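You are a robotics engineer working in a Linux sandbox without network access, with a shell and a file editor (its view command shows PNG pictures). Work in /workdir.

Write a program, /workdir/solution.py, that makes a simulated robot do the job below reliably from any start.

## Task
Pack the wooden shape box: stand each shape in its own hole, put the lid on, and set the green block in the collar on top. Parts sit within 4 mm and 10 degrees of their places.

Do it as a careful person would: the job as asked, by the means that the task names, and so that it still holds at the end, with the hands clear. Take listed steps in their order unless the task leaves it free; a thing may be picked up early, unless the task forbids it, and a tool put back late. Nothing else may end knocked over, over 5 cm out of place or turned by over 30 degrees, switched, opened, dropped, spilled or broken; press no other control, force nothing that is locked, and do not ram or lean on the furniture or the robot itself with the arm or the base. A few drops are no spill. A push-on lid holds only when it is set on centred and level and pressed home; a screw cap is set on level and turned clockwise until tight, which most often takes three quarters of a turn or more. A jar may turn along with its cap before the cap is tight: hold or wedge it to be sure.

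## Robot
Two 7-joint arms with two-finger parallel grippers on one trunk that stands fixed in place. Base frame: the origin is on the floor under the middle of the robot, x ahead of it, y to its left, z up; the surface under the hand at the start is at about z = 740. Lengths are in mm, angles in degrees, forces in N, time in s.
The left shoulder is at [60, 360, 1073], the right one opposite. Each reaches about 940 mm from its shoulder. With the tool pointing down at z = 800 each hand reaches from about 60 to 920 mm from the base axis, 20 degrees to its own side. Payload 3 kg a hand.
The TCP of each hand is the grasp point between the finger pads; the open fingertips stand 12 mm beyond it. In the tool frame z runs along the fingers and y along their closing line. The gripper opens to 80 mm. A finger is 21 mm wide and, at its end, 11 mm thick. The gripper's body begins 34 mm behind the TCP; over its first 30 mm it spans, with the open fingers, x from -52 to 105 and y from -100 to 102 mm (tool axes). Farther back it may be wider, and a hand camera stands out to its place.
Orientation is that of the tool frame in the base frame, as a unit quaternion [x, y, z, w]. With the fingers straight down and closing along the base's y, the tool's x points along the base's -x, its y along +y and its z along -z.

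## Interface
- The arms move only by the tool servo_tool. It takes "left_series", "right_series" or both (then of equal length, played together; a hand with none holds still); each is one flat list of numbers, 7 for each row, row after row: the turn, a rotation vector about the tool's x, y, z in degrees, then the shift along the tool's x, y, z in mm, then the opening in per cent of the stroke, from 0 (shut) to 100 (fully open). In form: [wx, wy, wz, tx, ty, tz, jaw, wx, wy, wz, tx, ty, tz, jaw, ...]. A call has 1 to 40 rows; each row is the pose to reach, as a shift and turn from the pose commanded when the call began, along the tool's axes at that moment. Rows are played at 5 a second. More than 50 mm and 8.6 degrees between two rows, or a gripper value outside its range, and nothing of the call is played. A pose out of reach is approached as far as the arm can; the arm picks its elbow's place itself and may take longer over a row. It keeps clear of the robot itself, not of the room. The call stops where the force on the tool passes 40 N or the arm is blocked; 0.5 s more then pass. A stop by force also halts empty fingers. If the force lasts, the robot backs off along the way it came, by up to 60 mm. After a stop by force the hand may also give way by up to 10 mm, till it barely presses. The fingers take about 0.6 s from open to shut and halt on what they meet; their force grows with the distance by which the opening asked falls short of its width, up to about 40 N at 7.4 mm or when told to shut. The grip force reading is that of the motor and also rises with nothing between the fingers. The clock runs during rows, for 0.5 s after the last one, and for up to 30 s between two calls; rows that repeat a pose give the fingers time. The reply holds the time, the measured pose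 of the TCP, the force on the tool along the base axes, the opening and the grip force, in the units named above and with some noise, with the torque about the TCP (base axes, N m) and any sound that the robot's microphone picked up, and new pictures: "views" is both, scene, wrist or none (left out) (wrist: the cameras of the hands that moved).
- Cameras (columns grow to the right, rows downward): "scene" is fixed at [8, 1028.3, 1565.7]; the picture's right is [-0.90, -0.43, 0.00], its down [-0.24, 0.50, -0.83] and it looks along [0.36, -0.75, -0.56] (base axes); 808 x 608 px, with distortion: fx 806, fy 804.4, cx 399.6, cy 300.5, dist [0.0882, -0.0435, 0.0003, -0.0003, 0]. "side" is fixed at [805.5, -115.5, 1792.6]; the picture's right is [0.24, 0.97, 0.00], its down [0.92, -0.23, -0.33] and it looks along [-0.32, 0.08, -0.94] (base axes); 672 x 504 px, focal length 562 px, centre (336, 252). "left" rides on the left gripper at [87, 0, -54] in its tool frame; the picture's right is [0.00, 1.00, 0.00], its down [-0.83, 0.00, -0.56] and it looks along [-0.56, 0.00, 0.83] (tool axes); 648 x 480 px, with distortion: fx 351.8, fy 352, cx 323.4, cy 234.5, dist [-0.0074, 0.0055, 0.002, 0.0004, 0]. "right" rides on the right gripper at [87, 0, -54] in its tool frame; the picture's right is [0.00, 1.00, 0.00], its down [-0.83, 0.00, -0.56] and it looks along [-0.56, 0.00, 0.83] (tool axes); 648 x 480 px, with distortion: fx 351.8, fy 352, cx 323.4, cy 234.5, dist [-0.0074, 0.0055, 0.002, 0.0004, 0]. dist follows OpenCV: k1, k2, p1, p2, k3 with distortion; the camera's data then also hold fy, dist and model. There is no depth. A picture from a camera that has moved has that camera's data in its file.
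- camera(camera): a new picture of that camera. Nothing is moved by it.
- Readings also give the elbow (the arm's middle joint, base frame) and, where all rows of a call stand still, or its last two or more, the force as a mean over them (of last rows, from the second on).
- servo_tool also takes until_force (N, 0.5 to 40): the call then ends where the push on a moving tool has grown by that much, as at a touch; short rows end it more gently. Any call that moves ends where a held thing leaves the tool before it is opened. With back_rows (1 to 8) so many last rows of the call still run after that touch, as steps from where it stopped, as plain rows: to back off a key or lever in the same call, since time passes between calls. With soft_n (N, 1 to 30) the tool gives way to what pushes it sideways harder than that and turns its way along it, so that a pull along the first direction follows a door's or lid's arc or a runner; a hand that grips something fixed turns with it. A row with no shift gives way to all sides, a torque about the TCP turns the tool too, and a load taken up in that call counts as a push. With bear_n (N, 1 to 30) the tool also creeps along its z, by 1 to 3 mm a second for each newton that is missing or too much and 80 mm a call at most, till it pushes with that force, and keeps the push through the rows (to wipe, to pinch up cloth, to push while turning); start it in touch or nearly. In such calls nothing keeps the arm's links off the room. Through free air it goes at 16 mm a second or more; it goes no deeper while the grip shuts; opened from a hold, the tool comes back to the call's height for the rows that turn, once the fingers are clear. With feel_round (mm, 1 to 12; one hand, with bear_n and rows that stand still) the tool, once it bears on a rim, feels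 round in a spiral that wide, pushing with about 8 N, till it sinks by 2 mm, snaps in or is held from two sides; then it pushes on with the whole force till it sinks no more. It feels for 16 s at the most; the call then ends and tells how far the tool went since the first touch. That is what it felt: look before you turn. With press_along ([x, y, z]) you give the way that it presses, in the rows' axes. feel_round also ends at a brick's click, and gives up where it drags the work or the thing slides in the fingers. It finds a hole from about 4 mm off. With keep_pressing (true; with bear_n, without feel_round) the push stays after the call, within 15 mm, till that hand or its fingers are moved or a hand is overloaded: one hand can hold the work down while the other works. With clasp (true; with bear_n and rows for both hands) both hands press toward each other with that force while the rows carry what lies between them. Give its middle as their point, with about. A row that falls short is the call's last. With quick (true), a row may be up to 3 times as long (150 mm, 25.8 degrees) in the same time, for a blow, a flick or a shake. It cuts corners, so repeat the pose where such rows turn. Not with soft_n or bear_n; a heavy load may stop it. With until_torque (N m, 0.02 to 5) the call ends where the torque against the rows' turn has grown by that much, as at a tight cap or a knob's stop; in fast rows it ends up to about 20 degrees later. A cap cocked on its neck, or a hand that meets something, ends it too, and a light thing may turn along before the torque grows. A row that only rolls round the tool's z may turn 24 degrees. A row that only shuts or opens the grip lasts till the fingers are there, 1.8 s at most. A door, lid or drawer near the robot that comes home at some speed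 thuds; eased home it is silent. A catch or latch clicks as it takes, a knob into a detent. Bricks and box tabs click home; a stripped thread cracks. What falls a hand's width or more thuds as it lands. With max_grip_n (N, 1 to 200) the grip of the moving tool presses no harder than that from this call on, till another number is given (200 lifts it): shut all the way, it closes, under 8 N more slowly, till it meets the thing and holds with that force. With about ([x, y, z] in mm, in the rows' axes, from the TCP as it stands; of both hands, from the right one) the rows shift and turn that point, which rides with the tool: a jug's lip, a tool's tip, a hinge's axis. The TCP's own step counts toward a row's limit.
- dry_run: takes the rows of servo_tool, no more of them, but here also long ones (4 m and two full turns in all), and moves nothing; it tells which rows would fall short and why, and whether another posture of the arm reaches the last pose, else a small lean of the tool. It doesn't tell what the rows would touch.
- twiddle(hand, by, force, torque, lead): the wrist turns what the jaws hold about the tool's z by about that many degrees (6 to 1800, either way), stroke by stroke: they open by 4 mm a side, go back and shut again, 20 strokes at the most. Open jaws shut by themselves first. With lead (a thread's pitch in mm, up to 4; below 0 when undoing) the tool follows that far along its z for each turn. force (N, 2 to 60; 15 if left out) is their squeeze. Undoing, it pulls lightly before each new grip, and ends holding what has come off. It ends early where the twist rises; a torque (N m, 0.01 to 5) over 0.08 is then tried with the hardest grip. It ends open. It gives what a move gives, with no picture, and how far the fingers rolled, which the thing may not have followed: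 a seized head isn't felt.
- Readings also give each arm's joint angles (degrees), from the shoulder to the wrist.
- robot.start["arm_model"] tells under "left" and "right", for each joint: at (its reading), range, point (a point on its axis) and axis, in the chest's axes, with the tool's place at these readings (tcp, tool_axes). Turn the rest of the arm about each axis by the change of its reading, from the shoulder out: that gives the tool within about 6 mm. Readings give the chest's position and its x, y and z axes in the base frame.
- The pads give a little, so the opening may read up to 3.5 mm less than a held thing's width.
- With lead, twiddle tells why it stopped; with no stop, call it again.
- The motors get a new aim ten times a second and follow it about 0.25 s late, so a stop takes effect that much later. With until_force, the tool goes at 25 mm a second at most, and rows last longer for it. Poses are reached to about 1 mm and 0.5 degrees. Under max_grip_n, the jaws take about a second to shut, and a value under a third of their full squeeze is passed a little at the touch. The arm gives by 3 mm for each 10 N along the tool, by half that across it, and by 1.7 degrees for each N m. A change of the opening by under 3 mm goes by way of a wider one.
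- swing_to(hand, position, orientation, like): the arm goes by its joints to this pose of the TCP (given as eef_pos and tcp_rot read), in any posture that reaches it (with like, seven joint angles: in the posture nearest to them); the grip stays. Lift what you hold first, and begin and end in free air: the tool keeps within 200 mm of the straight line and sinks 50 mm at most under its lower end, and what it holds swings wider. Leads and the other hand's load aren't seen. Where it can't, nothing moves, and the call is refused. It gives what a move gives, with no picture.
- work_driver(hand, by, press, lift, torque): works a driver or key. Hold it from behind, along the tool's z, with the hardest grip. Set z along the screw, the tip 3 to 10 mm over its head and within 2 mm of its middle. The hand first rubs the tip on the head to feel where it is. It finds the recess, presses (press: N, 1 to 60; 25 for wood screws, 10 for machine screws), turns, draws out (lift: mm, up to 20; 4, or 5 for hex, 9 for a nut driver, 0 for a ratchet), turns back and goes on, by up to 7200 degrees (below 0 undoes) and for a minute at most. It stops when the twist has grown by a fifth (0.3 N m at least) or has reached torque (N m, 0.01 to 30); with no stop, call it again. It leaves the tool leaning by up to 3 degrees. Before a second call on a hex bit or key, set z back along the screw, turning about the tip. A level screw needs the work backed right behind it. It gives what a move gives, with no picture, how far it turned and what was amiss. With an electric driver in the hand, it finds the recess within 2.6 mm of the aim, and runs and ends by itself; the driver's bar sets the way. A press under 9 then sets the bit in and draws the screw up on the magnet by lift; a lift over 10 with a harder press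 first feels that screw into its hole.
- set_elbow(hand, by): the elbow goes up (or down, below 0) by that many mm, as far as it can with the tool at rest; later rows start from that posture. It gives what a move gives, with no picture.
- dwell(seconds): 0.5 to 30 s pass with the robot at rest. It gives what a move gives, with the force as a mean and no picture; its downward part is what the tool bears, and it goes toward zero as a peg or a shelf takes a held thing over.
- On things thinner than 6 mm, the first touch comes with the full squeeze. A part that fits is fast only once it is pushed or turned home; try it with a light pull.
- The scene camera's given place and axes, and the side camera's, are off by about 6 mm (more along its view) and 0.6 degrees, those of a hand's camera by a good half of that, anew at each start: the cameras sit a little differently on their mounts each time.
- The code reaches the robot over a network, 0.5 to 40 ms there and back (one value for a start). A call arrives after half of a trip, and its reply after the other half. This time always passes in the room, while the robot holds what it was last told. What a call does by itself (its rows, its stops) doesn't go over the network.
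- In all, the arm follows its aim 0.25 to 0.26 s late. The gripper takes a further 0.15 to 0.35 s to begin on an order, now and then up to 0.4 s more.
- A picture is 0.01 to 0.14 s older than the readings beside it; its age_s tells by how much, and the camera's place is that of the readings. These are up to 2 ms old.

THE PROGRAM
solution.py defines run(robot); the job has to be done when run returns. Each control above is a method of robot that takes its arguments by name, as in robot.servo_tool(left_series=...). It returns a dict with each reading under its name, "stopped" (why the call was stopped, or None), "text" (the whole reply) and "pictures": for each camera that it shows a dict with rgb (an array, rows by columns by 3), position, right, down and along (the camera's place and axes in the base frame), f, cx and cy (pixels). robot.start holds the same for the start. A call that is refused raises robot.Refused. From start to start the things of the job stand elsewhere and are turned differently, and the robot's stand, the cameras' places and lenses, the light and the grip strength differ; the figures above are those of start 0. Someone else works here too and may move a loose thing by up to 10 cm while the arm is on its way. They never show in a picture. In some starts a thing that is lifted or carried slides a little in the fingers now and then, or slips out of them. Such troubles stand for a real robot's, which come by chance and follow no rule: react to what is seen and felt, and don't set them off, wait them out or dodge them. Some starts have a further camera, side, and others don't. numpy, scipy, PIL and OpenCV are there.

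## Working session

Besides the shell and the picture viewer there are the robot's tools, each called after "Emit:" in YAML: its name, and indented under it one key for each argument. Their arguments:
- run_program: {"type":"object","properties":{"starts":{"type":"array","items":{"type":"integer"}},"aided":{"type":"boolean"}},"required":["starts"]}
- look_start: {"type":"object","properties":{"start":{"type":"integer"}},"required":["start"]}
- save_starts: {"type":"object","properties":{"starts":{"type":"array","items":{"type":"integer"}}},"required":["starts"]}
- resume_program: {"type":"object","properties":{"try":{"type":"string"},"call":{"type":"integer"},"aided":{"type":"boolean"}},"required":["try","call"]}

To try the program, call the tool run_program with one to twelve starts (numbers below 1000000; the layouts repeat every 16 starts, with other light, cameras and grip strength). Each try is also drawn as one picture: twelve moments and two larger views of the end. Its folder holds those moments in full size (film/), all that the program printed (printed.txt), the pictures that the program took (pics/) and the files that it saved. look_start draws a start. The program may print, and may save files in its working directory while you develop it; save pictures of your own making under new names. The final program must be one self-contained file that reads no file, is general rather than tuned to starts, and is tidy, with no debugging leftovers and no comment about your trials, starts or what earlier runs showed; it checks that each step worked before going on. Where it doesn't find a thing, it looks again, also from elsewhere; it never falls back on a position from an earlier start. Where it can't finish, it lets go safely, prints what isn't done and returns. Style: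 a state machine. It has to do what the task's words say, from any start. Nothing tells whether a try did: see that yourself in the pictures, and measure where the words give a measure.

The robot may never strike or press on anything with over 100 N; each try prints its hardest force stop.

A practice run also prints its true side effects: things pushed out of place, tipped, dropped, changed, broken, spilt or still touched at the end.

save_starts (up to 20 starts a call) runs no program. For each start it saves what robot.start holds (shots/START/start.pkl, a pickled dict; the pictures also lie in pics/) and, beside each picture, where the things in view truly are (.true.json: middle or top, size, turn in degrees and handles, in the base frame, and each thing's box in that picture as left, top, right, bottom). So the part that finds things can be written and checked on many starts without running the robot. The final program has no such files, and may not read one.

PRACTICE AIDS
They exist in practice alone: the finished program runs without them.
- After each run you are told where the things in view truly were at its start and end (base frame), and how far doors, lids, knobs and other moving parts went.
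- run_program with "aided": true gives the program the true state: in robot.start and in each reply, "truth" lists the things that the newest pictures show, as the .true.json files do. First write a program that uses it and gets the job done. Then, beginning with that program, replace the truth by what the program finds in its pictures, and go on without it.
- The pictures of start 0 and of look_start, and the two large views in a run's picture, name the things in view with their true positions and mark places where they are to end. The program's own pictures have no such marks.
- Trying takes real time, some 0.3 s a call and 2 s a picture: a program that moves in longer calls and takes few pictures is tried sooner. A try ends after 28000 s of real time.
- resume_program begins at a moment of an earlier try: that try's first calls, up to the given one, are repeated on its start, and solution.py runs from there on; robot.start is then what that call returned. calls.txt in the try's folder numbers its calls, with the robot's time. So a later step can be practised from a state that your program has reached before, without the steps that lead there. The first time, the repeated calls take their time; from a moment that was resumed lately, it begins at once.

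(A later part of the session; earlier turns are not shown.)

Emit:
run_program:
  starts: [42,37,38,43,47,49]

```text
start 42: the program ran to its end; ended at 546 s after 214 calls; force stops 0; side effects: none; picture: runs/010_start42/film.png
truly, at the start (base frame, mm): square shape middle [736.0, 39.0, 760.0], turned -116.0 degrees; oval shape middle [520.0, 4.0, 760.0], turned 43.0 degrees; hexagon shape middle [618.0, -162.0, 760.0], turned -38.0 degrees; rectangle shape middle [403.0, 10.0, 760.0], turned -124.0 degrees; diamond shape middle [873.0, -17.0, 760.0], turned 37.0 degrees; star shape middle [311.0, -57.0, 760.0], turned -120.0 degrees; parallelogram shape middle [634.0, -39.0, 760.0], turned 179.0 degrees; clover shape middle [723.0, -256.0, 760.0], turned 130.0 degrees; shape box lid middle [459.0, 491.0, 772.0], turned -113.0 degrees; top block middle [805.0, -96.0, 760.0], turned -63.0 degrees; shape box middle [595.0, 175.0, 764.0], turned -90.0 degrees; battery pack middle [710.0, -330.0, 749.0], turned -84.0 degrees; shape set leaflet middle [902.0, 246.0, 873.0], turned -92.0 degrees; tennis ball middle [837.0, -278.0, 777.0], turned 86.0 degrees; odds dish middle [837.0, -278.0, 753.0], turned 86.0 degrees; rumble motor middle [695.0, -405.0, 751.0], turned -90.0 degrees
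truly, at the end (base frame, mm): square shape middle [531.0, 237.0, 790.0], turned -160.0 degrees; oval shape middle [531.0, 174.0, 790.0], turned -1.0 degrees; hexagon shape middle [532.0, 110.0, 790.0], turned -90.0 degrees; rectangle shape middle [596.0, 239.0, 790.0], turned -90.0 degrees; diamond shape middle [594.0, 110.0, 790.0], turned 0.0 degrees; star shape middle [657.0, 238.0, 790.0], turned 125.0 degrees; parallelogram shape middle [659.0, 174.0, 790.0], turned -91.0 degrees; clover shape middle [659.0, 111.0, 790.0], turned -135.0 degrees; shape box lid middle [595.0, 174.0, 802.0], turned 179.0 degrees; top block middle [595.0, 174.0, 840.0], turned -45.0 degrees; face plate middle [565.0, -415.0, 748.0], turned -89.0 degrees; console case middle [598.0, -715.0, 761.0], turned -90.0 degrees; rumble motor middle [695.0, -460.0, 751.0], turned -90.0 degrees; joystick module middle [700.0, -520.0, 758.0], turned -78.0 degrees; rumble motor middle [695.0, -405.0, 751.0], turned -90.0 degrees
The box is packed.

start 37: the program ran to its end; ended at 455 s after 178 calls; force stops 0; side effects: none; picture: runs/010_start37/film.png
truly, at the start (base frame, mm): square shape middle [763.0, -147.0, 760.0], turned 136.0 degrees; oval shape middle [693.0, -318.0, 760.0], turned -45.0 degrees; hexagon shape middle [663.0, -241.0, 760.0], turned -37.0 degrees; rectangle shape middle [704.0, -130.0, 760.0], turned -28.0 degrees; diamond shape middle [532.0, -94.0, 760.0], turned -19.0 degrees; star shape middle [770.0, -244.0, 760.0], turned 126.0 degrees; parallelogram shape middle [805.0, 34.0, 760.0], turned 27.0 degrees; clover shape middle [574.0, -190.0, 760.0], turned -159.0 degrees; shape box lid middle [608.0, 393.0, 772.0], turned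 31.0 degrees; top block middle [528.0, -300.0, 760.0], turned -23.0 degrees; battery pack middle [760.0, -430.0, 749.0], turned -84.0 degrees; shape box middle [645.0, 75.0, 764.0], turned -90.0 degrees; face plate middle [615.0, -515.0, 748.0], turned -89.0 degrees; rumble motor middle [745.0, -505.0, 751.0], turned -90.0 degrees; brass thumb nut middle [800.0, -505.0, 748.0], turned -90.0 degrees; tennis ball middle [963.0, -326.0, 777.0], turned 114.0 degrees
truly, at the end (base frame, mm): square shape middle [582.0, 137.0, 790.0], turned 20.0 degrees; oval shape middle [581.0, 73.0, 790.0], turned -2.0 degrees; hexagon shape middle [582.0, 9.0, 790.0], turned 30.0 degrees; rectangle shape middle [645.0, 138.0, 790.0], turned 91.0 degrees; diamond shape middle [645.0, 11.0, 790.0], turned 0.0 degrees; star shape middle [706.0, 139.0, 790.0], turned 54.0 degrees; parallelogram shape middle [710.0, 73.0, 790.0], turned 90.0 degrees; clover shape middle [709.0, 10.0, 790.0], turned -135.0 degrees; shape box lid middle [644.0, 74.0, 802.0], turned 0.0 degrees; top block middle [643.0, 74.0, 840.0], turned -45.0 degrees; face plate middle [615.0, -515.0, 748.0], turned -89.0 degrees
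The box is packed.

start 38: the program ran to its end; ended at 474 s after 182 calls; force stops 0; side effects: none; picture: runs/010_start38/film.png
truly, at the start (base frame, mm): square shape middle [700.0, -279.0, 760.0], turned -146.0 degrees; oval shape middle [592.0, -203.0, 760.0], turned 63.0 degrees; hexagon shape middle [485.0, -225.0, 760.0], turned -169.0 degrees; rectangle shape middle [606.0, -315.0, 760.0], turned -38.0 degrees; diamond shape middle [691.0, -149.0, 760.0], turned 69.0 degrees; star shape middle [464.0, -386.0, 760.0], turned -107.0 degrees; parallelogram shape middle [777.0, -369.0, 760.0], turned -136.0 degrees; clover shape middle [404.0, 45.0, 760.0], turned -117.0 degrees; shape box lid middle [574.0, 331.0, 772.0], turned 137.0 degrees; top block middle [347.0, -164.0, 760.0], turned 18.0 degrees; shape box middle [595.0, 25.0, 764.0], turned -90.0 degrees; shape set leaflet middle [841.0, 84.0, 873.0], turned -92.0 degrees
truly, at the end (base frame, mm): square shape middle [531.0, 89.0, 790.0], turned -160.0 degrees; oval shape middle [531.0, 25.0, 790.0], turned 180.0 degrees; hexagon shape middle [531.0, -40.0, 790.0], turned -92.0 degrees; rectangle shape middle [595.0, 90.0, 790.0], turned -89.0 degrees; diamond shape middle [595.0, -40.0, 790.0], turned -180.0 degrees; star shape middle [659.0, 88.0, 790.0], turned -162.0 degrees; parallelogram shape middle [659.0, 25.0, 790.0], turned -89.0 degrees; clover shape middle [659.0, -40.0, 790.0], turned -134.0 degrees; shape box lid middle [595.0, 24.0, 802.0], turned 0.0 degrees; top block middle [594.0, 24.0, 840.0], turned -46.0 degrees; face plate middle [565.0, -565.0, 748.0], turned -89.0 degrees; rumble motor middle [695.0, -555.0, 751.0], turned -90.0 degrees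; battery pack middle [710.0, -480.0, 749.0], turned -84.0 degrees; rumble motor middle [695.0, -610.0, 751.0], turned -90.0 degrees
The box is packed.

start 43: the program ran to its end; ended at 627 s after 235 calls; force stops 0; side effects: none; picture: runs/010_start43/film.png
truly, at the start (base frame, mm): square shape middle [756.0, -5.0, 760.0], turned 11.0 degrees; oval shape middle [752.0, -103.0, 760.0], turned 163.0 degrees; hexagon shape middle [532.0, -174.0, 760.0], turned 72.0 degrees; rectangle shape middle [349.0, -112.0, 760.0], turned 14.0 degrees; diamond shape middle [657.0, -141.0, 760.0], turned -8.0 degrees; star shape middle [472.0, -247.0, 760.0], turned -31.0 degrees; parallelogram shape middle [489.0, -372.0, 760.0], turned 79.0 degrees; clover shape middle [550.0, -338.0, 760.0], turned 100.0 degrees; shape box lid middle [576.0, 327.0, 772.0], turned 135.0 degrees; top block middle [611.0, -225.0, 760.0], turned -27.0 degrees; shape box middle [595.0, 25.0, 764.0], turned -90.0 degrees; battery pack middle [710.0, -480.0, 749.0], turned -84.0 degrees; tennis ball middle [804.0, -440.0, 777.0], turned 71.0 degrees; face plate middle [565.0, -565.0, 748.0], turned -89.0 degrees; rumble motor middle [695.0, -555.0, 751.0], turned -90.0 degrees; odds dish middle [804.0, -440.0, 753.0], turned 71.0 degrees
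truly, at the end (base frame, mm): square shape middle [530.0, 89.0, 790.0], turned 110.0 degrees; oval shape middle [530.0, 26.0, 790.0], turned 180.0 degrees; hexagon shape middle [531.0, -39.0, 790.0], turned 90.0 degrees; rectangle shape middle [593.0, 91.0, 790.0], turned 91.0 degrees; diamond shape middle [596.0, -37.0, 790.0], turned 0.0 degrees; star shape middle [658.0, 89.0, 790.0], turned -162.0 degrees; parallelogram shape middle [657.0, 27.0, 790.0], turned -90.0 degrees; clover shape middle [658.0, -36.0, 790.0], turned 46.0 degrees; shape box lid middle [595.0, 27.0, 802.0], turned 0.0 degrees; top block middle [595.0, 28.0, 840.0], turned 0.0 degrees; face plate middle [565.0, -565.0, 748.0], turned -89.0 degrees; folded orange shorts middle [444.0, 761.0, 762.0], turned -89.0 degrees; folded orange shorts middle [449.0, 770.0, 747.0], turned -91.0 degrees; rumble motor middle [695.0, -555.0, 751.0], turned -90.0 degrees; battery pack middle [710.0, -480.0, 749.0], turned -84.0 degrees; rumble motor middle [695.0, -610.0, 751.0], turned -90.0 degrees
Trouble: stopped in row 15 (right hand): the held thing left the tool; the commanded pose is now the measured one
The rectangle slipped out of the fingers.
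Trouble: stopped in row 8 (left hand): the held thing left the tool; the commanded pose is now the measured one
The rectangle slipped out of the fingers.
The box is packed.

start 47: the program ran to its end; ended at 462 s after 182 calls; force stops 0; side effects: none; picture: runs/010_start47/film.png
truly, at the start (base frame, mm): square shape middle [759.0, -158.0, 760.0], turned 27.0 degrees; oval shape middle [563.0, -29.0, 760.0], turned 129.0 degrees; hexagon shape middle [487.0, 37.0, 760.0], turned 108.0 degrees; rectangle shape middle [460.0, 171.0, 760.0], turned -110.0 degrees; diamond shape middle [730.0, -25.0, 760.0], turned -39.0 degrees; star shape middle [519.0, -281.0, 760.0], turned -126.0 degrees; parallelogram shape middle [557.0, -138.0, 760.0], turned 42.0 degrees; clover shape middle [647.0, -103.0, 760.0], turned 17.0 degrees; shape box lid middle [698.0, 400.0, 772.0], turned 89.0 degrees; top block middle [851.0, -84.0, 760.0], turned -89.0 degrees; shape box middle [645.0, 125.0, 764.0], turned -90.0 degrees; face plate middle [615.0, -465.0, 748.0], turned -89.0 degrees; battery pack middle [760.0, -380.0, 749.0], turned -84.0 degrees; shape set leaflet middle [957.0, 172.0, 873.0], turned -92.0 degrees
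truly, at the end (base frame, mm): square shape middle [581.0, 189.0, 790.0], turned 112.0 degrees; oval shape middle [582.0, 126.0, 790.0], turned 180.0 degrees; hexagon shape middle [581.0, 61.0, 790.0], turned 150.0 degrees; rectangle shape middle [646.0, 188.0, 790.0], turned -89.0 degrees; diamond shape middle [646.0, 62.0, 790.0], turned 1.0 degrees; star shape middle [708.0, 188.0, 790.0], turned 126.0 degrees; parallelogram shape middle [709.0, 126.0, 790.0], turned 88.0 degrees; clover shape middle [709.0, 60.0, 790.0], turned -135.0 degrees; shape box lid middle [646.0, 125.0, 802.0], turned 90.0 degrees; top block middle [647.0, 124.0, 840.0], turned 0.0 degrees; face plate middle [615.0, -465.0, 748.0], turned -89.0 degrees
The box is packed.

start 49: the program ran to its end; ended at 544 s after 212 calls; force stops 0; side effects: none; picture: runs/010_start49/film.png
truly, at the start (base frame, mm): square shape middle [369.0, -191.0, 760.0], turned 112.0 degrees; oval shape middle [622.0, 25.0, 760.0], turned -177.0 degrees; hexagon shape middle [624.0, -192.0, 760.0], turned -46.0 degrees; rectangle shape middle [673.0, -7.0, 760.0], turned 178.0 degrees; diamond shape middle [542.0, -179.0, 760.0], turned 6.0 degrees; star shape middle [799.0, -65.0, 760.0], turned 127.0 degrees; parallelogram shape middle [721.0, -92.0, 760.0], turned 157.0 degrees; clover shape middle [775.0, -250.0, 760.0], turned -62.0 degrees; shape box lid middle [506.0, 476.0, 772.0], turned 133.0 degrees; top block middle [564.0, -8.0, 760.0], turned -20.0 degrees; battery pack middle [710.0, -330.0, 749.0], turned -84.0 degrees; shape box middle [595.0, 175.0, 764.0], turned -90.0 degrees; face plate middle [565.0, -415.0, 748.0], turned -89.0 degrees; rumble motor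 middle [695.0, -405.0, 751.0], turned -90.0 degrees; brass thumb nut middle [750.0, -405.0, 748.0], turned -90.0 degrees; tennis ball middle [883.0, -183.0, 777.0], turned 63.0 degrees
truly, at the end (base frame, mm): square shape middle [531.0, 239.0, 790.0], turned 19.0 degrees; oval shape middle [532.0, 176.0, 790.0], turned 180.0 degrees; hexagon shape middle [530.0, 110.0, 790.0], turned -30.0 degrees; rectangle shape middle [596.0, 240.0, 790.0], turned -90.0 degrees; diamond shape middle [596.0, 111.0, 790.0], turned -178.0 degrees; star shape middle [657.0, 237.0, 790.0], turned 126.0 degrees; parallelogram shape middle [658.0, 174.0, 790.0], turned 91.0 degrees; clover shape middle [659.0, 111.0, 790.0], turned 45.0 degrees; shape box lid middle [596.0, 174.0, 802.0], turned 0.0 degrees; top block middle [596.0, 175.0, 840.0], turned 90.0 degrees; face plate middle [565.0, -415.0, 748.0], turned -89.0 degrees; console case middle [598.0, -715.0, 761.0], turned -90.0 degrees; rumble motor middle [695.0, -460.0, 751.0], turned -90.0 degrees; joystick module middle [700.0, -520.0, 758.0], turned -78.0 degrees; rumble motor middle [695.0, -405.0, 751.0], turned -90.0 degrees
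Trouble: stopped in row 9 (left hand): the held thing left the tool; the commanded pose is now the measured one
The lid slipped out of the fingers.
The box is packed.
```

```bash
cd /workdir && ls runs | tail -30 && wc -l src/*.py && cat src/g_job.py
```

```text
002_start0
003_start0
004_start0
005_start17
005_start18
005_start19
005_start20
005_start21
005_start22
005_start23
005_start24
006_start25
006_start26
006_start27
006_start28
006_start29
006_start30
006_start31
006_start32
007_start0
008_start33
008_start34
008_start35
008_start36
010_start37
010_start38
010_start42
010_start43
010_start47
010_start49
  164 src/a_geometry.py
  163 src/b_things.py
  343 src/c_seeing.py
  193 src/d_finding.py
  148 src/e_moving.py
  229 src/f_planning.py
  575 src/g_job.py
   62 src/z_dev.py
 1877 total
# ---------------------------------------------------------------------------- the job

# Where the cameras go to survey the table: hand, the camera's place, pitch.
SURVEY = [("right", (400, -220, 1110), 24), ("right", (580, -200, 1110), 12), ("right", (600, 0, 1110), 12),
          ("left", (430, 440, 1130), 18), ("left", (580, 230, 1110), 12), ("left", (400, 150, 1110), 24)]
WIDER_SURVEY = [("left", (260, 300, 1130), 26), ("left", (600, 480, 1150), 14), ("left", (500, 0, 1130), 18),
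                ("right", (620, 0, 1130), 16), ("right", (260, -100, 1130), 26), ("right", (540, -420, 1150), 14)]
# Views of the box for calibration: twist, pitch, distance.
CALIBRATION = [(-65, 8, 230), (0, 24, 230), (0, -8, 260), (65, 8, 230)]
MOST_TRIES = 12         # for each thing
SURE = 0.5              # quality from which a match is believed


class Job:
    """The state machine. Each state is a method that returns the next one.

    survey -> calibrate -> map -> choose -> look -> grasp -> carry -> insert -> release -> choose ...
    A thing that is not where it was thought to be leads to search, a move that fails to recover.
    Before the lid goes on comes inspect, and at the end confirm and finish.
    """

    def __init__(self, robot):
        self.arms = {side: Arm(robot, side) for side in ("left", "right")}
        self.shapes, self.box, self.lid, self.block, self.leaflet, self.ball = make_things()
        self.blocks = self.shapes + [self.block]
        self.parts = self.shapes + [self.lid, self.block]
        self.planner = Planner(list(self.arms.values()), self.parts + [self.box, self.leaflet, self.ball])
        self.planner.bare = self.is_bare
        self.around = self.planner.around
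        self.arm = None             # the arm at work
        self.overview = []          # views of the whole table
        self.mapped = {}            # the parts' poses in those views
        self.packed = set()
        self.abandoned = set()
        self.tries = dict.fromkeys(self.parts, 0)
        self.last_seen = {}
        self.inspected = False
        self.thing = self.plan = None
        self.hold = None            # the pose of self.thing in the tool's frame, while it is held
        self.slips = 0

    def run(self):
        state, mishaps = self.survey, 0
        while state:
            try:
                state = state()
            except Trouble as trouble:
                print("Trouble:", str(trouble).splitlines()[0])
                mishaps += 1
                state = self.recover if mishaps < 25 else None if state == self.finish else self.finish

    # ---- helpers

    @property
    def floor(self):
        return self.planner.floor

    def holder(self, part):
        return self.lid if part is self.block else self.box

    def seat(self, part):
        return self.holder(part).pose @ part.seat

    def place(self, thing, pose):
        """Note where a thing is, or with None that it is lost."""
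        thing.pose = None if pose is None else right_way_up(thing, pose)
        if pose is not None:
            self.last_seen[thing] = pose[:3, 3]

    def travel(self, goal, picture=False):
        carried = None if self.hold is None else self.thing
        corners = self.planner.route(self.arm, goal, carried, self.hold)
        return self.arm.follow(self.arm.path(corners, 46 if carried is None else 34), picture, check=True)

    def use(self, arm):
        """Make this the arm at work, with the other one out of its way."""
        for other in self.arms.values():
            if other is not arm and difference(other.pose, other.rest)[0] > 30:
                self.arm = other
                self.travel(other.rest)
        self.arm = arm

    def arm_for(self, spot):
        """The arm at work if it can look at a spot well, else the nearer one."""
        return min(self.arms.values(),
                   key=lambda arm: max(np.linalg.norm((spot - arm.shoulder)[:2]), 720) - 30 * (arm is self.arm))

    def views_from(self, poses):
        """Pictures from those of the poses that can be reached."""
        views = []
        for pose in poses:
            try:
                views.append(self.travel(pose, picture=True))
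            except Trouble as trouble:
                print("A view is left out:", str(trouble).splitlines()[0])
        return views

    def look_at(self, spot, directions, arm=None):
        self.use(arm or self.arm_for(spot))
        self.arm.opening = STROKE
        return self.views_from(self.arm.viewpoint(spot, distance, twist, pitch) for twist, pitch, distance in directions)

    def look_around(self, stations):
        views = []
        for side, group in itertools.groupby(stations, key=lambda station: station[0]):
            self.use(self.arms[side])
            self.arm.opening = STROKE
            offset = self.arm.eye.given[:3, 3]
            taken = self.views_from(self.arm.within(frame(tool_axes(0, pitch), camera - tool_axes(0, pitch) @ offset),
                                                    270, 700) for _, camera, pitch in group)
            if taken:
                self.arm.eye.balance(taken)
            views += taken
        return views

    def is_bare(self, spot, radius):
        """Whether the overview shows nothing round a spot but table and known parts."""
        points = at_height(disc(spot, radius, radius / 5), self.floor)
        bare = np.zeros(len(points), bool)
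        for view in self.overview[:len(SURVEY)]:
            pixels = view.project(points)
            parts = [part.hides(points, view.camera[:3, 3], 8, pose) for part, pose in self.mapped.items()]
            bare |= view.read(view.clear, pixels) & np.any([view.read(view.likeness("table"), pixels) > 0.5, *parts], axis=0)
        return bare.mean() > 0.96

    def find_box(self, views):
        spots = grid(np.arange(280, 900, 8), np.arange(-400, 620, 8))
        probes = at_height(polygon(4, 22), BOX_TOP)
        match = find_board(self.box, views, self.box.upright(5), spots, probes, floor=self.floor)
        if match and match.support > 0.4:
            self.place(self.box, match.pose)

    def find_lid(self, views):
        spots = grid(np.arange(200, 950, 8), np.arange(-500, 800, 8))
        spots = spots[np.linalg.norm(spots - self.box.pose[:2, 3], axis=1) > 190]
        probes = at_height(polygon(8, 70), LID_TOP)
        match = find_board(self.lid, views, self.lid.upright(4), spots, probes, [self.box], self.floor)
        if match and match.support > SURE:
            self.place(self.lid, self.lid.resting(turn("z", heading(match.pose[:, 0])), match.pose[:2, 3], self.floor))

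    def find_leaflet(self, views):
        spots = grid(np.arange(self.box.pose[0, 3] + 100, 1000, 8), np.arange(-400, 650, 8))
        probes = np.array([[3.0, 6.0, z] for z in np.linspace(-200, 200, 17)])
        attitudes = [turn("z", yaw) @ LEAFLET_STANDING for yaw in sorted(range(-24, 25, 2), key=abs)]
        match = find_board(self.leaflet, views, attitudes, spots, probes, self.around(self.leaflet), self.floor, 0.25)
        if match and match.support > 0.3:
            self.leaflet.pose = match.pose

    def find_ball(self, views):
        best = 0.3
        for view in views:
            for pixel in view.blobs(self.ball.colour, 1):
                middle = view.on_level(pixel, self.floor + 42)
                cover = view.read(view.likeness(self.ball.colour), view.project(middle + at_height(polygon(12, 22), 0)))
                if cover.mean() > best:
                    best, self.ball.pose = cover.mean(), frame(place=(*middle[:2], self.floor))

    def find_standing(self, block, views, detail=None, near=None, sure=SURE):
        """Look for a block standing on the table; tell whether it was found."""
        others = self.around(*self.blocks)
        spots = [spot for spot in block_spots(block, views, self.floor, others)
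                 if near is None or near(spot)]
        score, pose = find_block(block, detail or views, spots, block.upright(7.5), self.floor, others)
        if score > sure:
            self.place(block, pose)
        elif score > 0.2:
            self.last_seen.setdefault(block, pose[:3, 3])
        return score > sure

    def follow_holder(self, holder, views):
        """Bring the pose of the box or lid, and of what is packed in it, up to date from close views."""
        others = self.around(holder) if holder is self.box else self.around(holder, self.box, *self.shapes)
        for radius in (4, 110):
            match = track(holder, views, holder.pose, radius, others, (4, 4, 0.6, 0.15, 0.15, 0.6))
            if match.support > SURE and match.points >= 25:
                self.place(holder, match.pose)
                for part in self.packed & set(self.blocks):
                    self.place(part, self.seat(part))
                return True
        return False

    def is_seated(self, part, views):
        """Whether the views show a part in its seat; if so, note it there."""
        seat = self.seat(part)
        others = self.around(part, *(self.shapes + [self.box] if part is self.lid else ()))
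        match = track(part, views, seat, 2, others, (2, 2, 2, 1.5, 1.5, 4))
        off = inverse(seat) @ match.pose
        seated = (quality(part, views, match, others, 0.3, 0.65) > 0.42 and np.linalg.norm(off[:2, 3]) < 4
                  and off[2, 3] < 3.5 and tilt(off) < (1.8 if part is self.lid else 8))
        if seated:
            self.place(part, match.pose if part is self.lid else seat)
            self.packed.add(part)
        return seated

    def lose(self, part):
        self.packed.discard(part)
        self.place(part, None)
        self.inspected = self.inspected and part is self.block

    def measure_hold(self, view, trusted=True):
        """See how the thing sits in the fingers; tell whether it is still there."""
        if self.arm.width > 10:
            score, hold = find_hold(self.thing, view, self.hold, (), trusted)
            if score > 0.4:
                self.hold = hold
            self.thing.pose = view.tool @ self.hold
        return self.arm.width > 10

    def stage(self):
        """The parts whose turn it is."""
        for parts in (self.shapes, [self.lid], [self.block]):
            if not self.packed.issuperset(parts):
                return [part for part in parts if part not in self.packed]
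        return []

    # ---- states

    def survey(self):
        """Look over the table and find the box."""
        for stations in (SURVEY, WIDER_SURVEY):
            self.overview += self.look_around(stations)
            self.find_box(self.overview)
            if self.box.pose is not None:
                self.find_leaflet(self.overview)
                return self.calibrate
        print("The box is nowhere to be seen.")
        return self.finish

    def calibrate(self):
        """Find out, on the box, how each camera really sits on its hand."""
        heights = []
        for arm in sorted(self.arms.values(), key=lambda arm: arm is not self.arm):
            views = self.look_at(apply(self.box.pose, BOX_TOP * UP), CALIBRATION, arm)
            match = calibrate(arm.eye, views, self.box)
            if match.support < 0.6:
                arm.eye.mount = arm.eye.given
                self.find_box(views)
                match = calibrate(arm.eye, views, self.box)
            self.place(self.box, match.pose)
            heights.append(match.pose[2, 3])
            self.overview += views
        self.planner.floor = np.mean(heights)
        for view in self.overview:
            view.prepare()
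        return self.map

    def map(self):
        """Find everything else."""
        wide = self.overview[:len(SURVEY)]
        self.find_lid(wide)
        self.find_leaflet(wide)
        self.find_ball(wide)
        for block in self.blocks:
            self.find_standing(block, wide, self.overview, sure=0.45)
        self.mapped = {part: part.pose for part in self.parts if part.pose is not None}
        return self.choose

    def choose(self):
        """Decide which thing to move next, and how."""
        due = self.stage()
        if not due:
            return self.confirm
        for part in self.parts:
            if part.pose is None and part not in self.abandoned and self.tries[part] < MOST_TRIES:
                self.thing = part
                return self.search
        due = [part for part in due if part.pose is not None and self.tries[part] < MOST_TRIES]
        if due == [self.lid] and not self.inspected and not self.lid_on_box():
            return self.inspect
        self.plan = self.easiest_move(due) or self.clearing_move(due)
        if self.plan is None:
            return self.finish
        self.thing = self.plan.thing
        return self.look

    def lid_on_box(self):
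        return self.lid.pose is not None and (self.lid.pose[2, 3] > self.floor + 6 or tilt(self.lid.pose) > 4)

    def next_move(self, part):
        """A plan for a part. One whose turn has not come, or a lid askew on the box, goes to the table."""
        if part is self.lid and self.lid_on_box():
            return self.planner.relay(part, self.seat(part))
        if part not in self.stage():
            return self.planner.shift(part)
        return self.planner.plan(part, self.seat(part))

    def easiest_move(self, parts):
        for part in parts:
            plan = part in self.blocks and self.planner.direct(part, self.seat(part))
            if plan and plan.cost < 14:
                return plan
        return min(filter(None, map(self.next_move, parts)), key=lambda plan: plan.cost, default=None)

    def clearing_move(self, parts):
        """A plan that takes the green block or the lid out of the way of one of these parts."""
        for other, part in itertools.product((self.block, self.lid), parts):
            if (other is not part and other not in self.packed and other.pose is not None
                    and self.tries[other] < MOST_TRIES / 2 and self.planner.is_in_the_way(other, part, self.seat(part))):
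                return self.next_move(other)
        return None

    def look(self):
        """Look at the thing from above its grasp, and plan again with what is seen."""
        thing, grasp = self.thing, self.plan.grasp
        self.tries[thing] += 1
        for _ in range(4):
            self.use(grasp.arm)
            self.arm.opening = max(grasp.opening, 48)
            view = self.travel(raised(grasp.tool, LOOK_HEIGHT + 15 * (thing is self.lid)), picture=True)
            if not self.follow_thing(view):
                self.planner.failures.append((grasp.arm, grasp.tool))
                self.lose(thing)
                return self.search
            self.follow_neighbours(view)
            self.plan = self.next_move(thing)
            if self.plan is None:
                return self.choose
            grasp, before = self.plan.grasp, grasp
            if grasp.arm is before.arm and np.all(np.less(difference(grasp.tool, before.tool), (15, 12))):
                return self.grasp
        return self.grasp if grasp.arm is self.arm else self.choose

    def follow_thing(self, view):
        """Find the thing at hand in a close view, where it was or near there."""
        thing, others = self.thing, self.around(self.thing)
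        if thing is self.lid and self.lid_on_box():
            others = []
        match = track(thing, [view], thing.pose, 9, others)
        if isinstance(thing, Block) and quality(thing, [view], match, others) < 0.75:
            poses = turned_by(thing.pose, range(0, 360 // thing.symmetry if tilt(thing.pose) < 5 else 360, 8))
            _, start = scan(thing, [view], poses, disc(np.zeros(2), 24, 3), 3, most=40)[0]
            match = max(match, track(thing, [view], start, 3, others),
                        key=lambda found: quality(thing, [view], found, others))
        if quality(thing, [view], match, others) > SURE:
            self.place(thing, match.pose)
            return True
        before = thing.pose[:3, 3]
        return isinstance(thing, Block) and self.find_standing(
            thing, [view], near=lambda spot: np.linalg.norm(spot - before) < 130, sure=0.65)

    def follow_neighbours(self, view):
        """Correct the loose blocks round the thing at hand, and notice any that were put there."""
        middle = self.thing.pose[:3, 3]
        for block in self.blocks:
            if block is self.thing or block in self.packed or block.pose is None:
                continue
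            others, before = self.around(block), block.pose[:3, 3]
            if np.linalg.norm(before - middle) < 240:
                match = track(block, [view], block.pose, 6, others)
                if quality(block, [view], match, others) > SURE:
                    self.place(block, match.pose)
                else:
                    self.find_standing(block, [view], sure=0.72, near=lambda spot: (
                        np.linalg.norm(spot - middle) < 120 and np.linalg.norm(spot - before) < 125))

    def grasp(self):
        """Go down round the thing, shut the fingers and lift it."""
        arm, thing, grasp = self.arm, self.thing, self.plan.grasp
        hold = inverse(grasp.tool) @ thing.pose
        arm.opening = grasp.opening
        view = arm.go(raised(grasp.tool, 30), picture=True)
        others = [] if thing is self.lid else self.around(thing)
        match = track(thing, [view], thing.pose, 5, others)
        if quality(thing, [view], match, others) < 0.4 or difference(match.pose, thing.pose)[1] > 8:
            return self.look if self.tries[thing] < MOST_TRIES else self.choose
        self.place(thing, match.pose)
        tool = thing.pose @ inverse(hold)
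        arm.feel([raised(tool, arm.pose[2, 3] - tool[2, 3]), tool], 6)
        if arm.pose[2, 3] - tool[2, 3] > 4:
            self.planner.failures.append((arm, tool))
            arm.go(raised(arm.pose, 60))
            return self.choose
        if abs((inverse(tool) @ arm.pose)[1, 3]) > 2:
            arm.feel([raised(tool, arm.pose[2, 3] - tool[2, 3])], 6)
        arm.grip(0)
        if not thing.thinnest - 4 < arm.width < grasp.width + 3:
            self.planner.failures.append((arm, tool))
            arm.grip(grasp.opening)
            arm.go(raised(arm.pose, 60))
            return self.choose
        self.hold = inverse(arm.pose) @ thing.pose
        self.hold[1, 3] = hold[1, 3]
        self.slips = 0
        view = arm.follow(arm.path([raised(arm.pose, 15), raised(arm.pose, LOOK_HEIGHT)], 22), picture=True)
        return self.carry if self.measure_hold(view) else self.recover

    def carry(self):
        """Take the thing over its goal."""
        arm, thing, plan = self.arm, self.thing, self.plan
        goals = thing.twins(self.seat(thing)) if plan.packs else [plan.goal]
        _, goal = self.planner.placing(arm, thing, self.hold, arm.width, goals if self.slips < 3 else [])
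        if goal is None:
            return self.put_aside
        plan.goal = goal
        view = self.travel(raised(goal, 58 if plan.packs else 30) @ inverse(self.hold), picture=True)
        if not self.measure_hold(view):
            return self.recover
        if not plan.packs:
            return self.set_down
        if thing is not self.lid and not self.follow_holder(self.holder(thing), [view]):
            self.slips += 1
        self.above = view
        return self.insert

    def put_aside(self):
        """Choose a place on the table for a thing that cannot go where it was meant to."""
        thing = self.thing
        self.planner.failures.append((self.arm, self.plan.grasp.tool))
        axis = thing.pose[:3, 2]
        level = Rotation.align_vectors([unit(axis * (1, 1, 0)) + 1e-6], [axis])[0].as_matrix() @ thing.pose[:3, :3]
        for attitude in (np.eye(3), turn("x", 180), level):
            goals = [goal for spot in self.planner.free_spots(thing) for goal in self.planner.on_table(thing, attitude, spot)]
            _, goal = self.planner.placing(self.arm, thing, self.hold, self.arm.width, goals)
            if goal is not None:
                self.plan.goal, self.plan.packs, self.slips = goal, False, 0
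                return self.carry
        return self.finish

    def insert(self):
        """Lower the thing into its seat, feeling for the opening if it lands on the rim."""
        arm, thing = self.arm, self.thing
        depth = COLLAR_TOP - LID_TOP if thing is self.block else BOX_TOP - BOX_LEDGE

        def goal():
            return min(thing.twins(self.seat(thing)), key=lambda pose: difference(pose, self.plan.goal)[1])

        def left():
            return (arm.pose @ self.hold - goal())[2, 3]

        for attempt in range(3):
            view = arm.go(raised(goal(), depth + 8) @ inverse(self.hold), picture=True, pace=14)
            if not self.measure_hold(view, trusted=attempt == 0):
                return self.recover
            if thing is not self.lid:
                self.follow_holder(self.holder(thing), [view, self.above])
            tool = goal() @ inverse(self.hold)
            arm.feel([raised(tool, max(left(), depth + 4)), raised(tool, -4)], 5)
            if left() > 2.5 and arm.width > 10:
                arm.feel([raised(arm.pose, -left() - 4)], 9)
            if left() > depth - 3 and arm.width > 10:
                arm.play([arm.pose] * 3, bear_n=8, feel_round=4)
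                if depth - 3 > left() > 2.5:
                    arm.feel([raised(arm.pose, -left() - 4)], 6)
            if arm.width < 10:
                return self.recover
            if left() < 3.5:
                return self.release
            arm.go(raised(arm.pose, max(depth + 5 - left(), 4)), pace=10)
        self.planner.failures.append((arm, tool))
        self.slips += 1
        return self.carry

    def set_down(self):
        """Lower the thing until it stands on the table."""
        tool = self.plan.goal @ inverse(self.hold)
        self.arm.feel([raised(tool, self.arm.pose[2, 3] - tool[2, 3]), raised(tool, -8)], 4)
        return self.release

    def release(self):
        """Let go, lift the hand and see how the thing stands."""
        arm, thing = self.arm, self.thing
        self.place(thing, self.plan.goal)
        self.hold = None
        arm.grip(arm.width + RELEASE + 1)
        arm.go(raised(arm.pose, 24), pace=12)
        arm.opening = STROKE
        view = arm.go(raised(arm.pose, 56 + 40 * (thing is self.lid)), picture=True, pace=35)
        if self.plan.packs:
            if thing is not self.lid:
                self.follow_holder(self.holder(thing), [view])
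            done = self.is_seated(thing, [view])
        else:
            done = self.follow_thing(view)
        if not done:
            self.lose(thing)
        return self.choose

    def recover(self):
        """After a move that failed or a thing that slipped out: back off, and go on from what is so."""
        arm, thing = self.arm, self.thing
        if self.hold is not None and arm.width < 10:
            print(f"The {thing.name} slipped out of the fingers.")
            self.place(thing, arm.pose @ self.hold)
            self.lose(thing)
            self.hold = None
        elif self.plan is not None:
            aim = self.plan.grasp.tool if self.hold is None else self.plan.goal @ inverse(self.hold)
            self.planner.failures.append((arm, aim))
        arm.play(arm.path([arm.within(raised(arm.pose, 50 if arm.pose[2, 3] < self.floor + 200 else 0), 280, 700)], 20))
        if self.hold is not None:
            self.slips += 1
            return self.carry
        return self.choose if self.last_seen.keys() - {self.box} else self.survey

    def search(self):
        """Look for a lost thing: where it was last, then from elsewhere, then all over the table."""
        thing = self.thing
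        self.tries[thing] += 1
        if thing in self.last_seen:
            spot = np.append(self.last_seen[thing][:2], self.floor + 30)
            near, far = [(-50, 4, 250), (50, 4, 250), (0, 26, 250)], [(-90, 14, 330), (0, 0, 340), (90, 14, 330)]
            for directions in ([(-50, 10, 370), (50, 10, 370), (0, 26, 370)] if thing is self.lid else near, far):
                if self.locate(thing, self.look_at(spot, directions)):
                    return self.choose
        for stations in (SURVEY, WIDER_SURVEY):
            views = self.look_around(stations)
            if self.locate(thing, views):
                return self.choose
            for spot in [] if thing is self.lid else block_spots(thing, views, self.floor, ())[:2]:
                if self.locate(thing, self.look_at(spot, [(-50, 4, 230), (50, 4, 230), (0, 26, 230)])):
                    return self.choose
        self.abandoned.add(thing)
        return self.choose

    def locate(self, thing, views):
        """Find a lost thing in these views, however it lies; tell whether it was found."""
        if not views:
            return False
        if self.lid not in self.packed and thing is not self.lid:
            self.follow_holder(self.box, views)
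        if thing in self.stage() and self.is_seated(thing, views):
            return True
        if thing is self.lid:
            self.find_lid(views)
            if thing.pose is None and thing in self.last_seen:
                match = find_slanting(thing, views, self.last_seen[thing], self.floor)
                if match.support > SURE and match.in_sight > 0.5:
                    self.place(thing, match.pose)
            return thing.pose is not None
        if self.find_standing(thing, views, sure=0.68):
            return True
        spots = crossings(thing, views, self.floor)[:4]
        score, pose = find_tumbled(thing, views, spots, self.around())
        if score > SURE:
            self.place(thing, pose)
        return score > SURE or self.find_standing(thing, views)

    def inspect(self):
        """Before the lid goes on, see that every shape stands in its hole."""
        plan = self.planner.direct(self.lid, self.seat(self.lid))
        views = self.look_at(apply(self.box.pose, BOX_TOP * UP), [(-30, 14, 240), (30, 26, 240)], plan and plan.grasp.arm)
        if not self.follow_holder(self.box, views):
            self.find_box(views)
        self.inspected = True
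        for shape in self.shapes:
            if not self.is_seated(shape, views):
                self.lose(shape)
        return self.choose

    def confirm(self):
        """See that the lid and the green block are still in their places."""
        views = self.look_at(apply(self.lid.pose, COLLAR_TOP * UP), [(0, 16, 240)])
        for part in (self.lid, self.block):
            if not self.is_seated(part, views):
                self.lose(part)
                return self.choose
        return self.finish

    def finish(self):
        """Let go of anything still held, move the hands clear and say what is not done."""
        if self.hold is not None:
            self.hold = None
            self.arm.feel([raised(self.arm.pose, -140)], 4)
            self.arm.grip(self.arm.width + RELEASE)
            self.arm.go(raised(self.arm.pose, 90))
        for self.arm in sorted(self.arms.values(), key=lambda arm: arm is not self.arm):
            if difference(self.arm.pose, self.arm.rest)[0] > 30:
                self.travel(self.arm.rest)


def run(robot):
    job = Job(robot)
    job.run()
    missing = [part.name for part in job.parts if part not in job.packed]
    print("Not done: " + ", ".join(missing) + " not in place." if missing else "The box is packed.")
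```

```bash
cd /workdir && cat src/z_dev.py && ls runs/010_start43 && cat runs/010_start43/printed.txt | head -40 && grep -v '^ *call' runs/010_start43/trace.txt | head -20; wc -l runs/010*/trace.txt
```

```text
# ---- development recorder
import pickle as _pickle, time as _time, traceback as _tb, os as _os
_run = run
_T = open(_os.environ.get('TRACE', 'trace.txt'), 'w')
def note(*a):
    print(*[np.round(x, 2).tolist() if isinstance(x, (np.ndarray, float, np.floating)) else x for x in a], file=_T, flush=True)
def _slim(r): return {**r, 'pictures': {c: {a: b for a, b in p.items() if a != 'rgb'} for c, p in r.get('pictures', {}).items()}}
class _Rec:
    def __init__(s, robot):
        s.robot, s.start, s.Refused, s.log = robot, robot.start, robot.Refused, [('start', {}, _slim(robot.start))]
    def __getattr__(s, name):
        def call(**kw):
            try: r = getattr(s.robot, name)(**kw)
            except s.Refused as e:
                s.log.append((name, kw, str(e))); note('  REFUSED', name, str(e)[:200]); raise
            s.log.append((name, kw, _slim(r)))
            if name == 'servo_tool':
                h = 'left' if 'left_series' in kw else 'right'
                note('  #%d' % (len(s.log) - 1), h[0], r['clock'], np.array(r[h + '_eef_pos']), 'w', r[h + '_grip_width'], 'F', np.array(r[h + '_contact_force']),
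                     *[f'{k}={v}' for k, v in kw.items() if 'series' not in k and v != 'none'], (r['stopped'] or '')[:110])
            elif name == 'dry_run' and 'fall short' in r['text']: note('  dry', r['text'][:300])
            return r
        return call
def _six(p): return np.r_[p[:3, 3], heading(p[:, 0]), tilt(p)]
def _wrap(owner, name, show):
    f = owner[name] if isinstance(owner, dict) else getattr(owner, name)
    def g(*a, **k):
        r = f(*a, **k); show(r, *a, **k); return r
    g.__name__ = name
    owner.__setitem__(name, g) if isinstance(owner, dict) else setattr(owner, name, g)
def _state(name):
    f = getattr(Job, name)
    def g(s):
        note(name.upper(), s.thing.name if s.thing else '', '%.0fs' % (_time.process_time()), '%dMB' % (__import__('resource').getrusage(0).ru_maxrss // 1024))
        try: r = f(s)
        except Trouble as e: note('TROUBLE', str(e)[:200]); raise
        if name in ('choose', 'look') and s.plan and r.__name__ in ('look', 'grasp'):
            p = s.plan; a = p.grasp.arm
            note('  plan', p.thing.name, a.side, 'packs' if p.packs else 'TABLE', p.cost, 'pick', a.coordinates(p.grasp.tool).round(), 'put', a.coordinates(p.goal @ inverse(p.thing.pose) @ p.grasp.tool).round(), 'w', p.grasp.width, p.grasp.opening)
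        if name == 'map':
            for t in s.planner.things: note('  map', t.name, None if t.pose is None else _six(t.pose).round())
        return r
    g.__name__ = name; setattr(Job, name, g)
for _n in 'survey calibrate map choose look grasp carry put_aside insert set_down release recover search inspect confirm finish'.split(): _state(_n)
_Q = []
_wrap(globals(), 'quality', lambda r, t, v, m, *a, **k: _Q.append((t.name, r, m)))
def _lastq(): n, r, m = _Q[-1]; return 'q %.2f sup %.2f n %d' % (r, m.support, m.points), _six(m.pose)
_wrap(globals(), 'calibrate', lambda r, e, v, b: note('  cal', r.support, _six(r.pose), (inverse(e.given) @ e.mount)[:3, 3]))
_wrap(globals(), 'find_hold', lambda r, t, v, h, *a: note('  hold', r[0], 'moved', np.r_[(r[1] - h)[:3, 3], rotation_vector(r[1][:3, :3] @ h[:3, :3].T)].round(1)))
_wrap(globals(), 'find_tumbled', lambda r, t, v, s, *a: note('  tumbled', len(s), r[0], None if r[1] is None else _six(r[1])))
_wrap(Job, 'follow_thing', lambda r, s, v: note('  thing', r, *_lastq()))
_wrap(Job, 'follow_holder', lambda r, s, h, v: note('  holder', r, _six(h.pose)))
_wrap(Job, 'is_seated', lambda r, s, p, v: note('  seated', p.name, r, _lastq()[0], _six(inverse(s.seat(p)) @ _Q[-1][2].pose).round(1)))
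def run(robot):
    rec = _Rec(robot)
    try: _run(rec)
    except Exception: note(_tb.format_exc()); raise
    finally:
        if getattr(type(robot), 'replayed', None) is not True:
            with open('rec.pkl', 'wb') as f: _pickle.dump(rec.log, f)
calls.txt
film
film.png
pics
printed.txt
rec.pkl
solution.py
trace.txt
Trouble: stopped in row 15 (right hand): the held thing left the tool; the commanded pose is now the measured one
The rectangle slipped out of the fingers.
Trouble: stopped in row 8 (left hand): the held thing left the tool; the commanded pose is now the measured one
The rectangle slipped out of the fingers.
The box is packed.
SURVEY  2s 137MB
  #2 l 4.0 [379.2, 479.8, 1028.7] w 79.6 F [0.1, -0.1, -0.3] 
  #4 r 6.6 [456.9, -223.8, 1028.9] w 79.9 F [-0.6, 0.0, -0.2] views=wrist 
  #6 r 9.3 [653.1, -198.7, 1037.1] w 79.9 F [-0.1, 0.4, -0.1] views=wrist 
  #8 r 11.9 [672.7, -1.4, 1043.1] w 79.9 F [0.8, 0.3, 0.8] views=wrist 
  #10 r 16.8 [381.8, -479.7, 1031.1] w 79.9 F [0.8, -0.1, -0.3] 
  #12 l 19.0 [495.5, 440.8, 1053.4] w 79.6 F [-0.1, 0.2, -0.3] views=wrist 
  #14 l 22.0 [654.2, 228.1, 1039.7] w 79.6 F [0.8, 0.1, 0.2] views=wrist 
  #16 l 24.9 [457.5, 151.5, 1024.0] w 79.6 F [0.7, 0.2, 0.2] views=wrist 
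CALIBRATE  38s 303MB
  #18 l 60.0 [599.8, 51.1, 926.6] w 79.6 F [-0.5, -0.1, -0.1] views=wrist 
  #20 l 64.3 [610.8, 19.5, 927.2] w 79.6 F [0.0, 0.1, -0.1] views=wrist 
  #22 l 66.9 [528.2, 70.9, 937.5] w 79.6 F [1.5, 0.4, -0.1] views=wrist 
  #24 l 71.2 [576.2, 16.5, 924.9] w 79.6 F [0.3, -0.1, -0.4] views=wrist 
  cal 1.0 [595.04, 25.22, 740.04, -89.67, 0.07] [3.04, 1.46, 5.04]
  #26 l 77.2 [382.0, 481.7, 1028.6] w 79.6 F [0.0, -0.7, -1.9] 
  #28 r 82.0 [574.3, 35.5, 927.9] w 79.9 F [-0.6, -0.1, 0.3] views=wrist 
  #30 r 86.3 [610.0, 32.9, 932.2] w 79.9 F [0.1, -0.3, 0.2] views=wrist 
  #32 r 89.0 [528.6, -22.2, 939.9] w 79.9 F [-0.2, -0.4, 0.0] views=wrist 
  #34 r 93.2 [600.4, 0.9, 929.4] w 79.9 F [-0.4, -0.1, -0.5] views=wrist 
   326 runs/010_start37/trace.txt
   334 runs/010_start38/trace.txt
   379 runs/010_start42/trace.txt
   411 runs/010_start43/trace.txt
   327 runs/010_start47/trace.txt
   369 runs/010_start49/trace.txt
  2146 total
```

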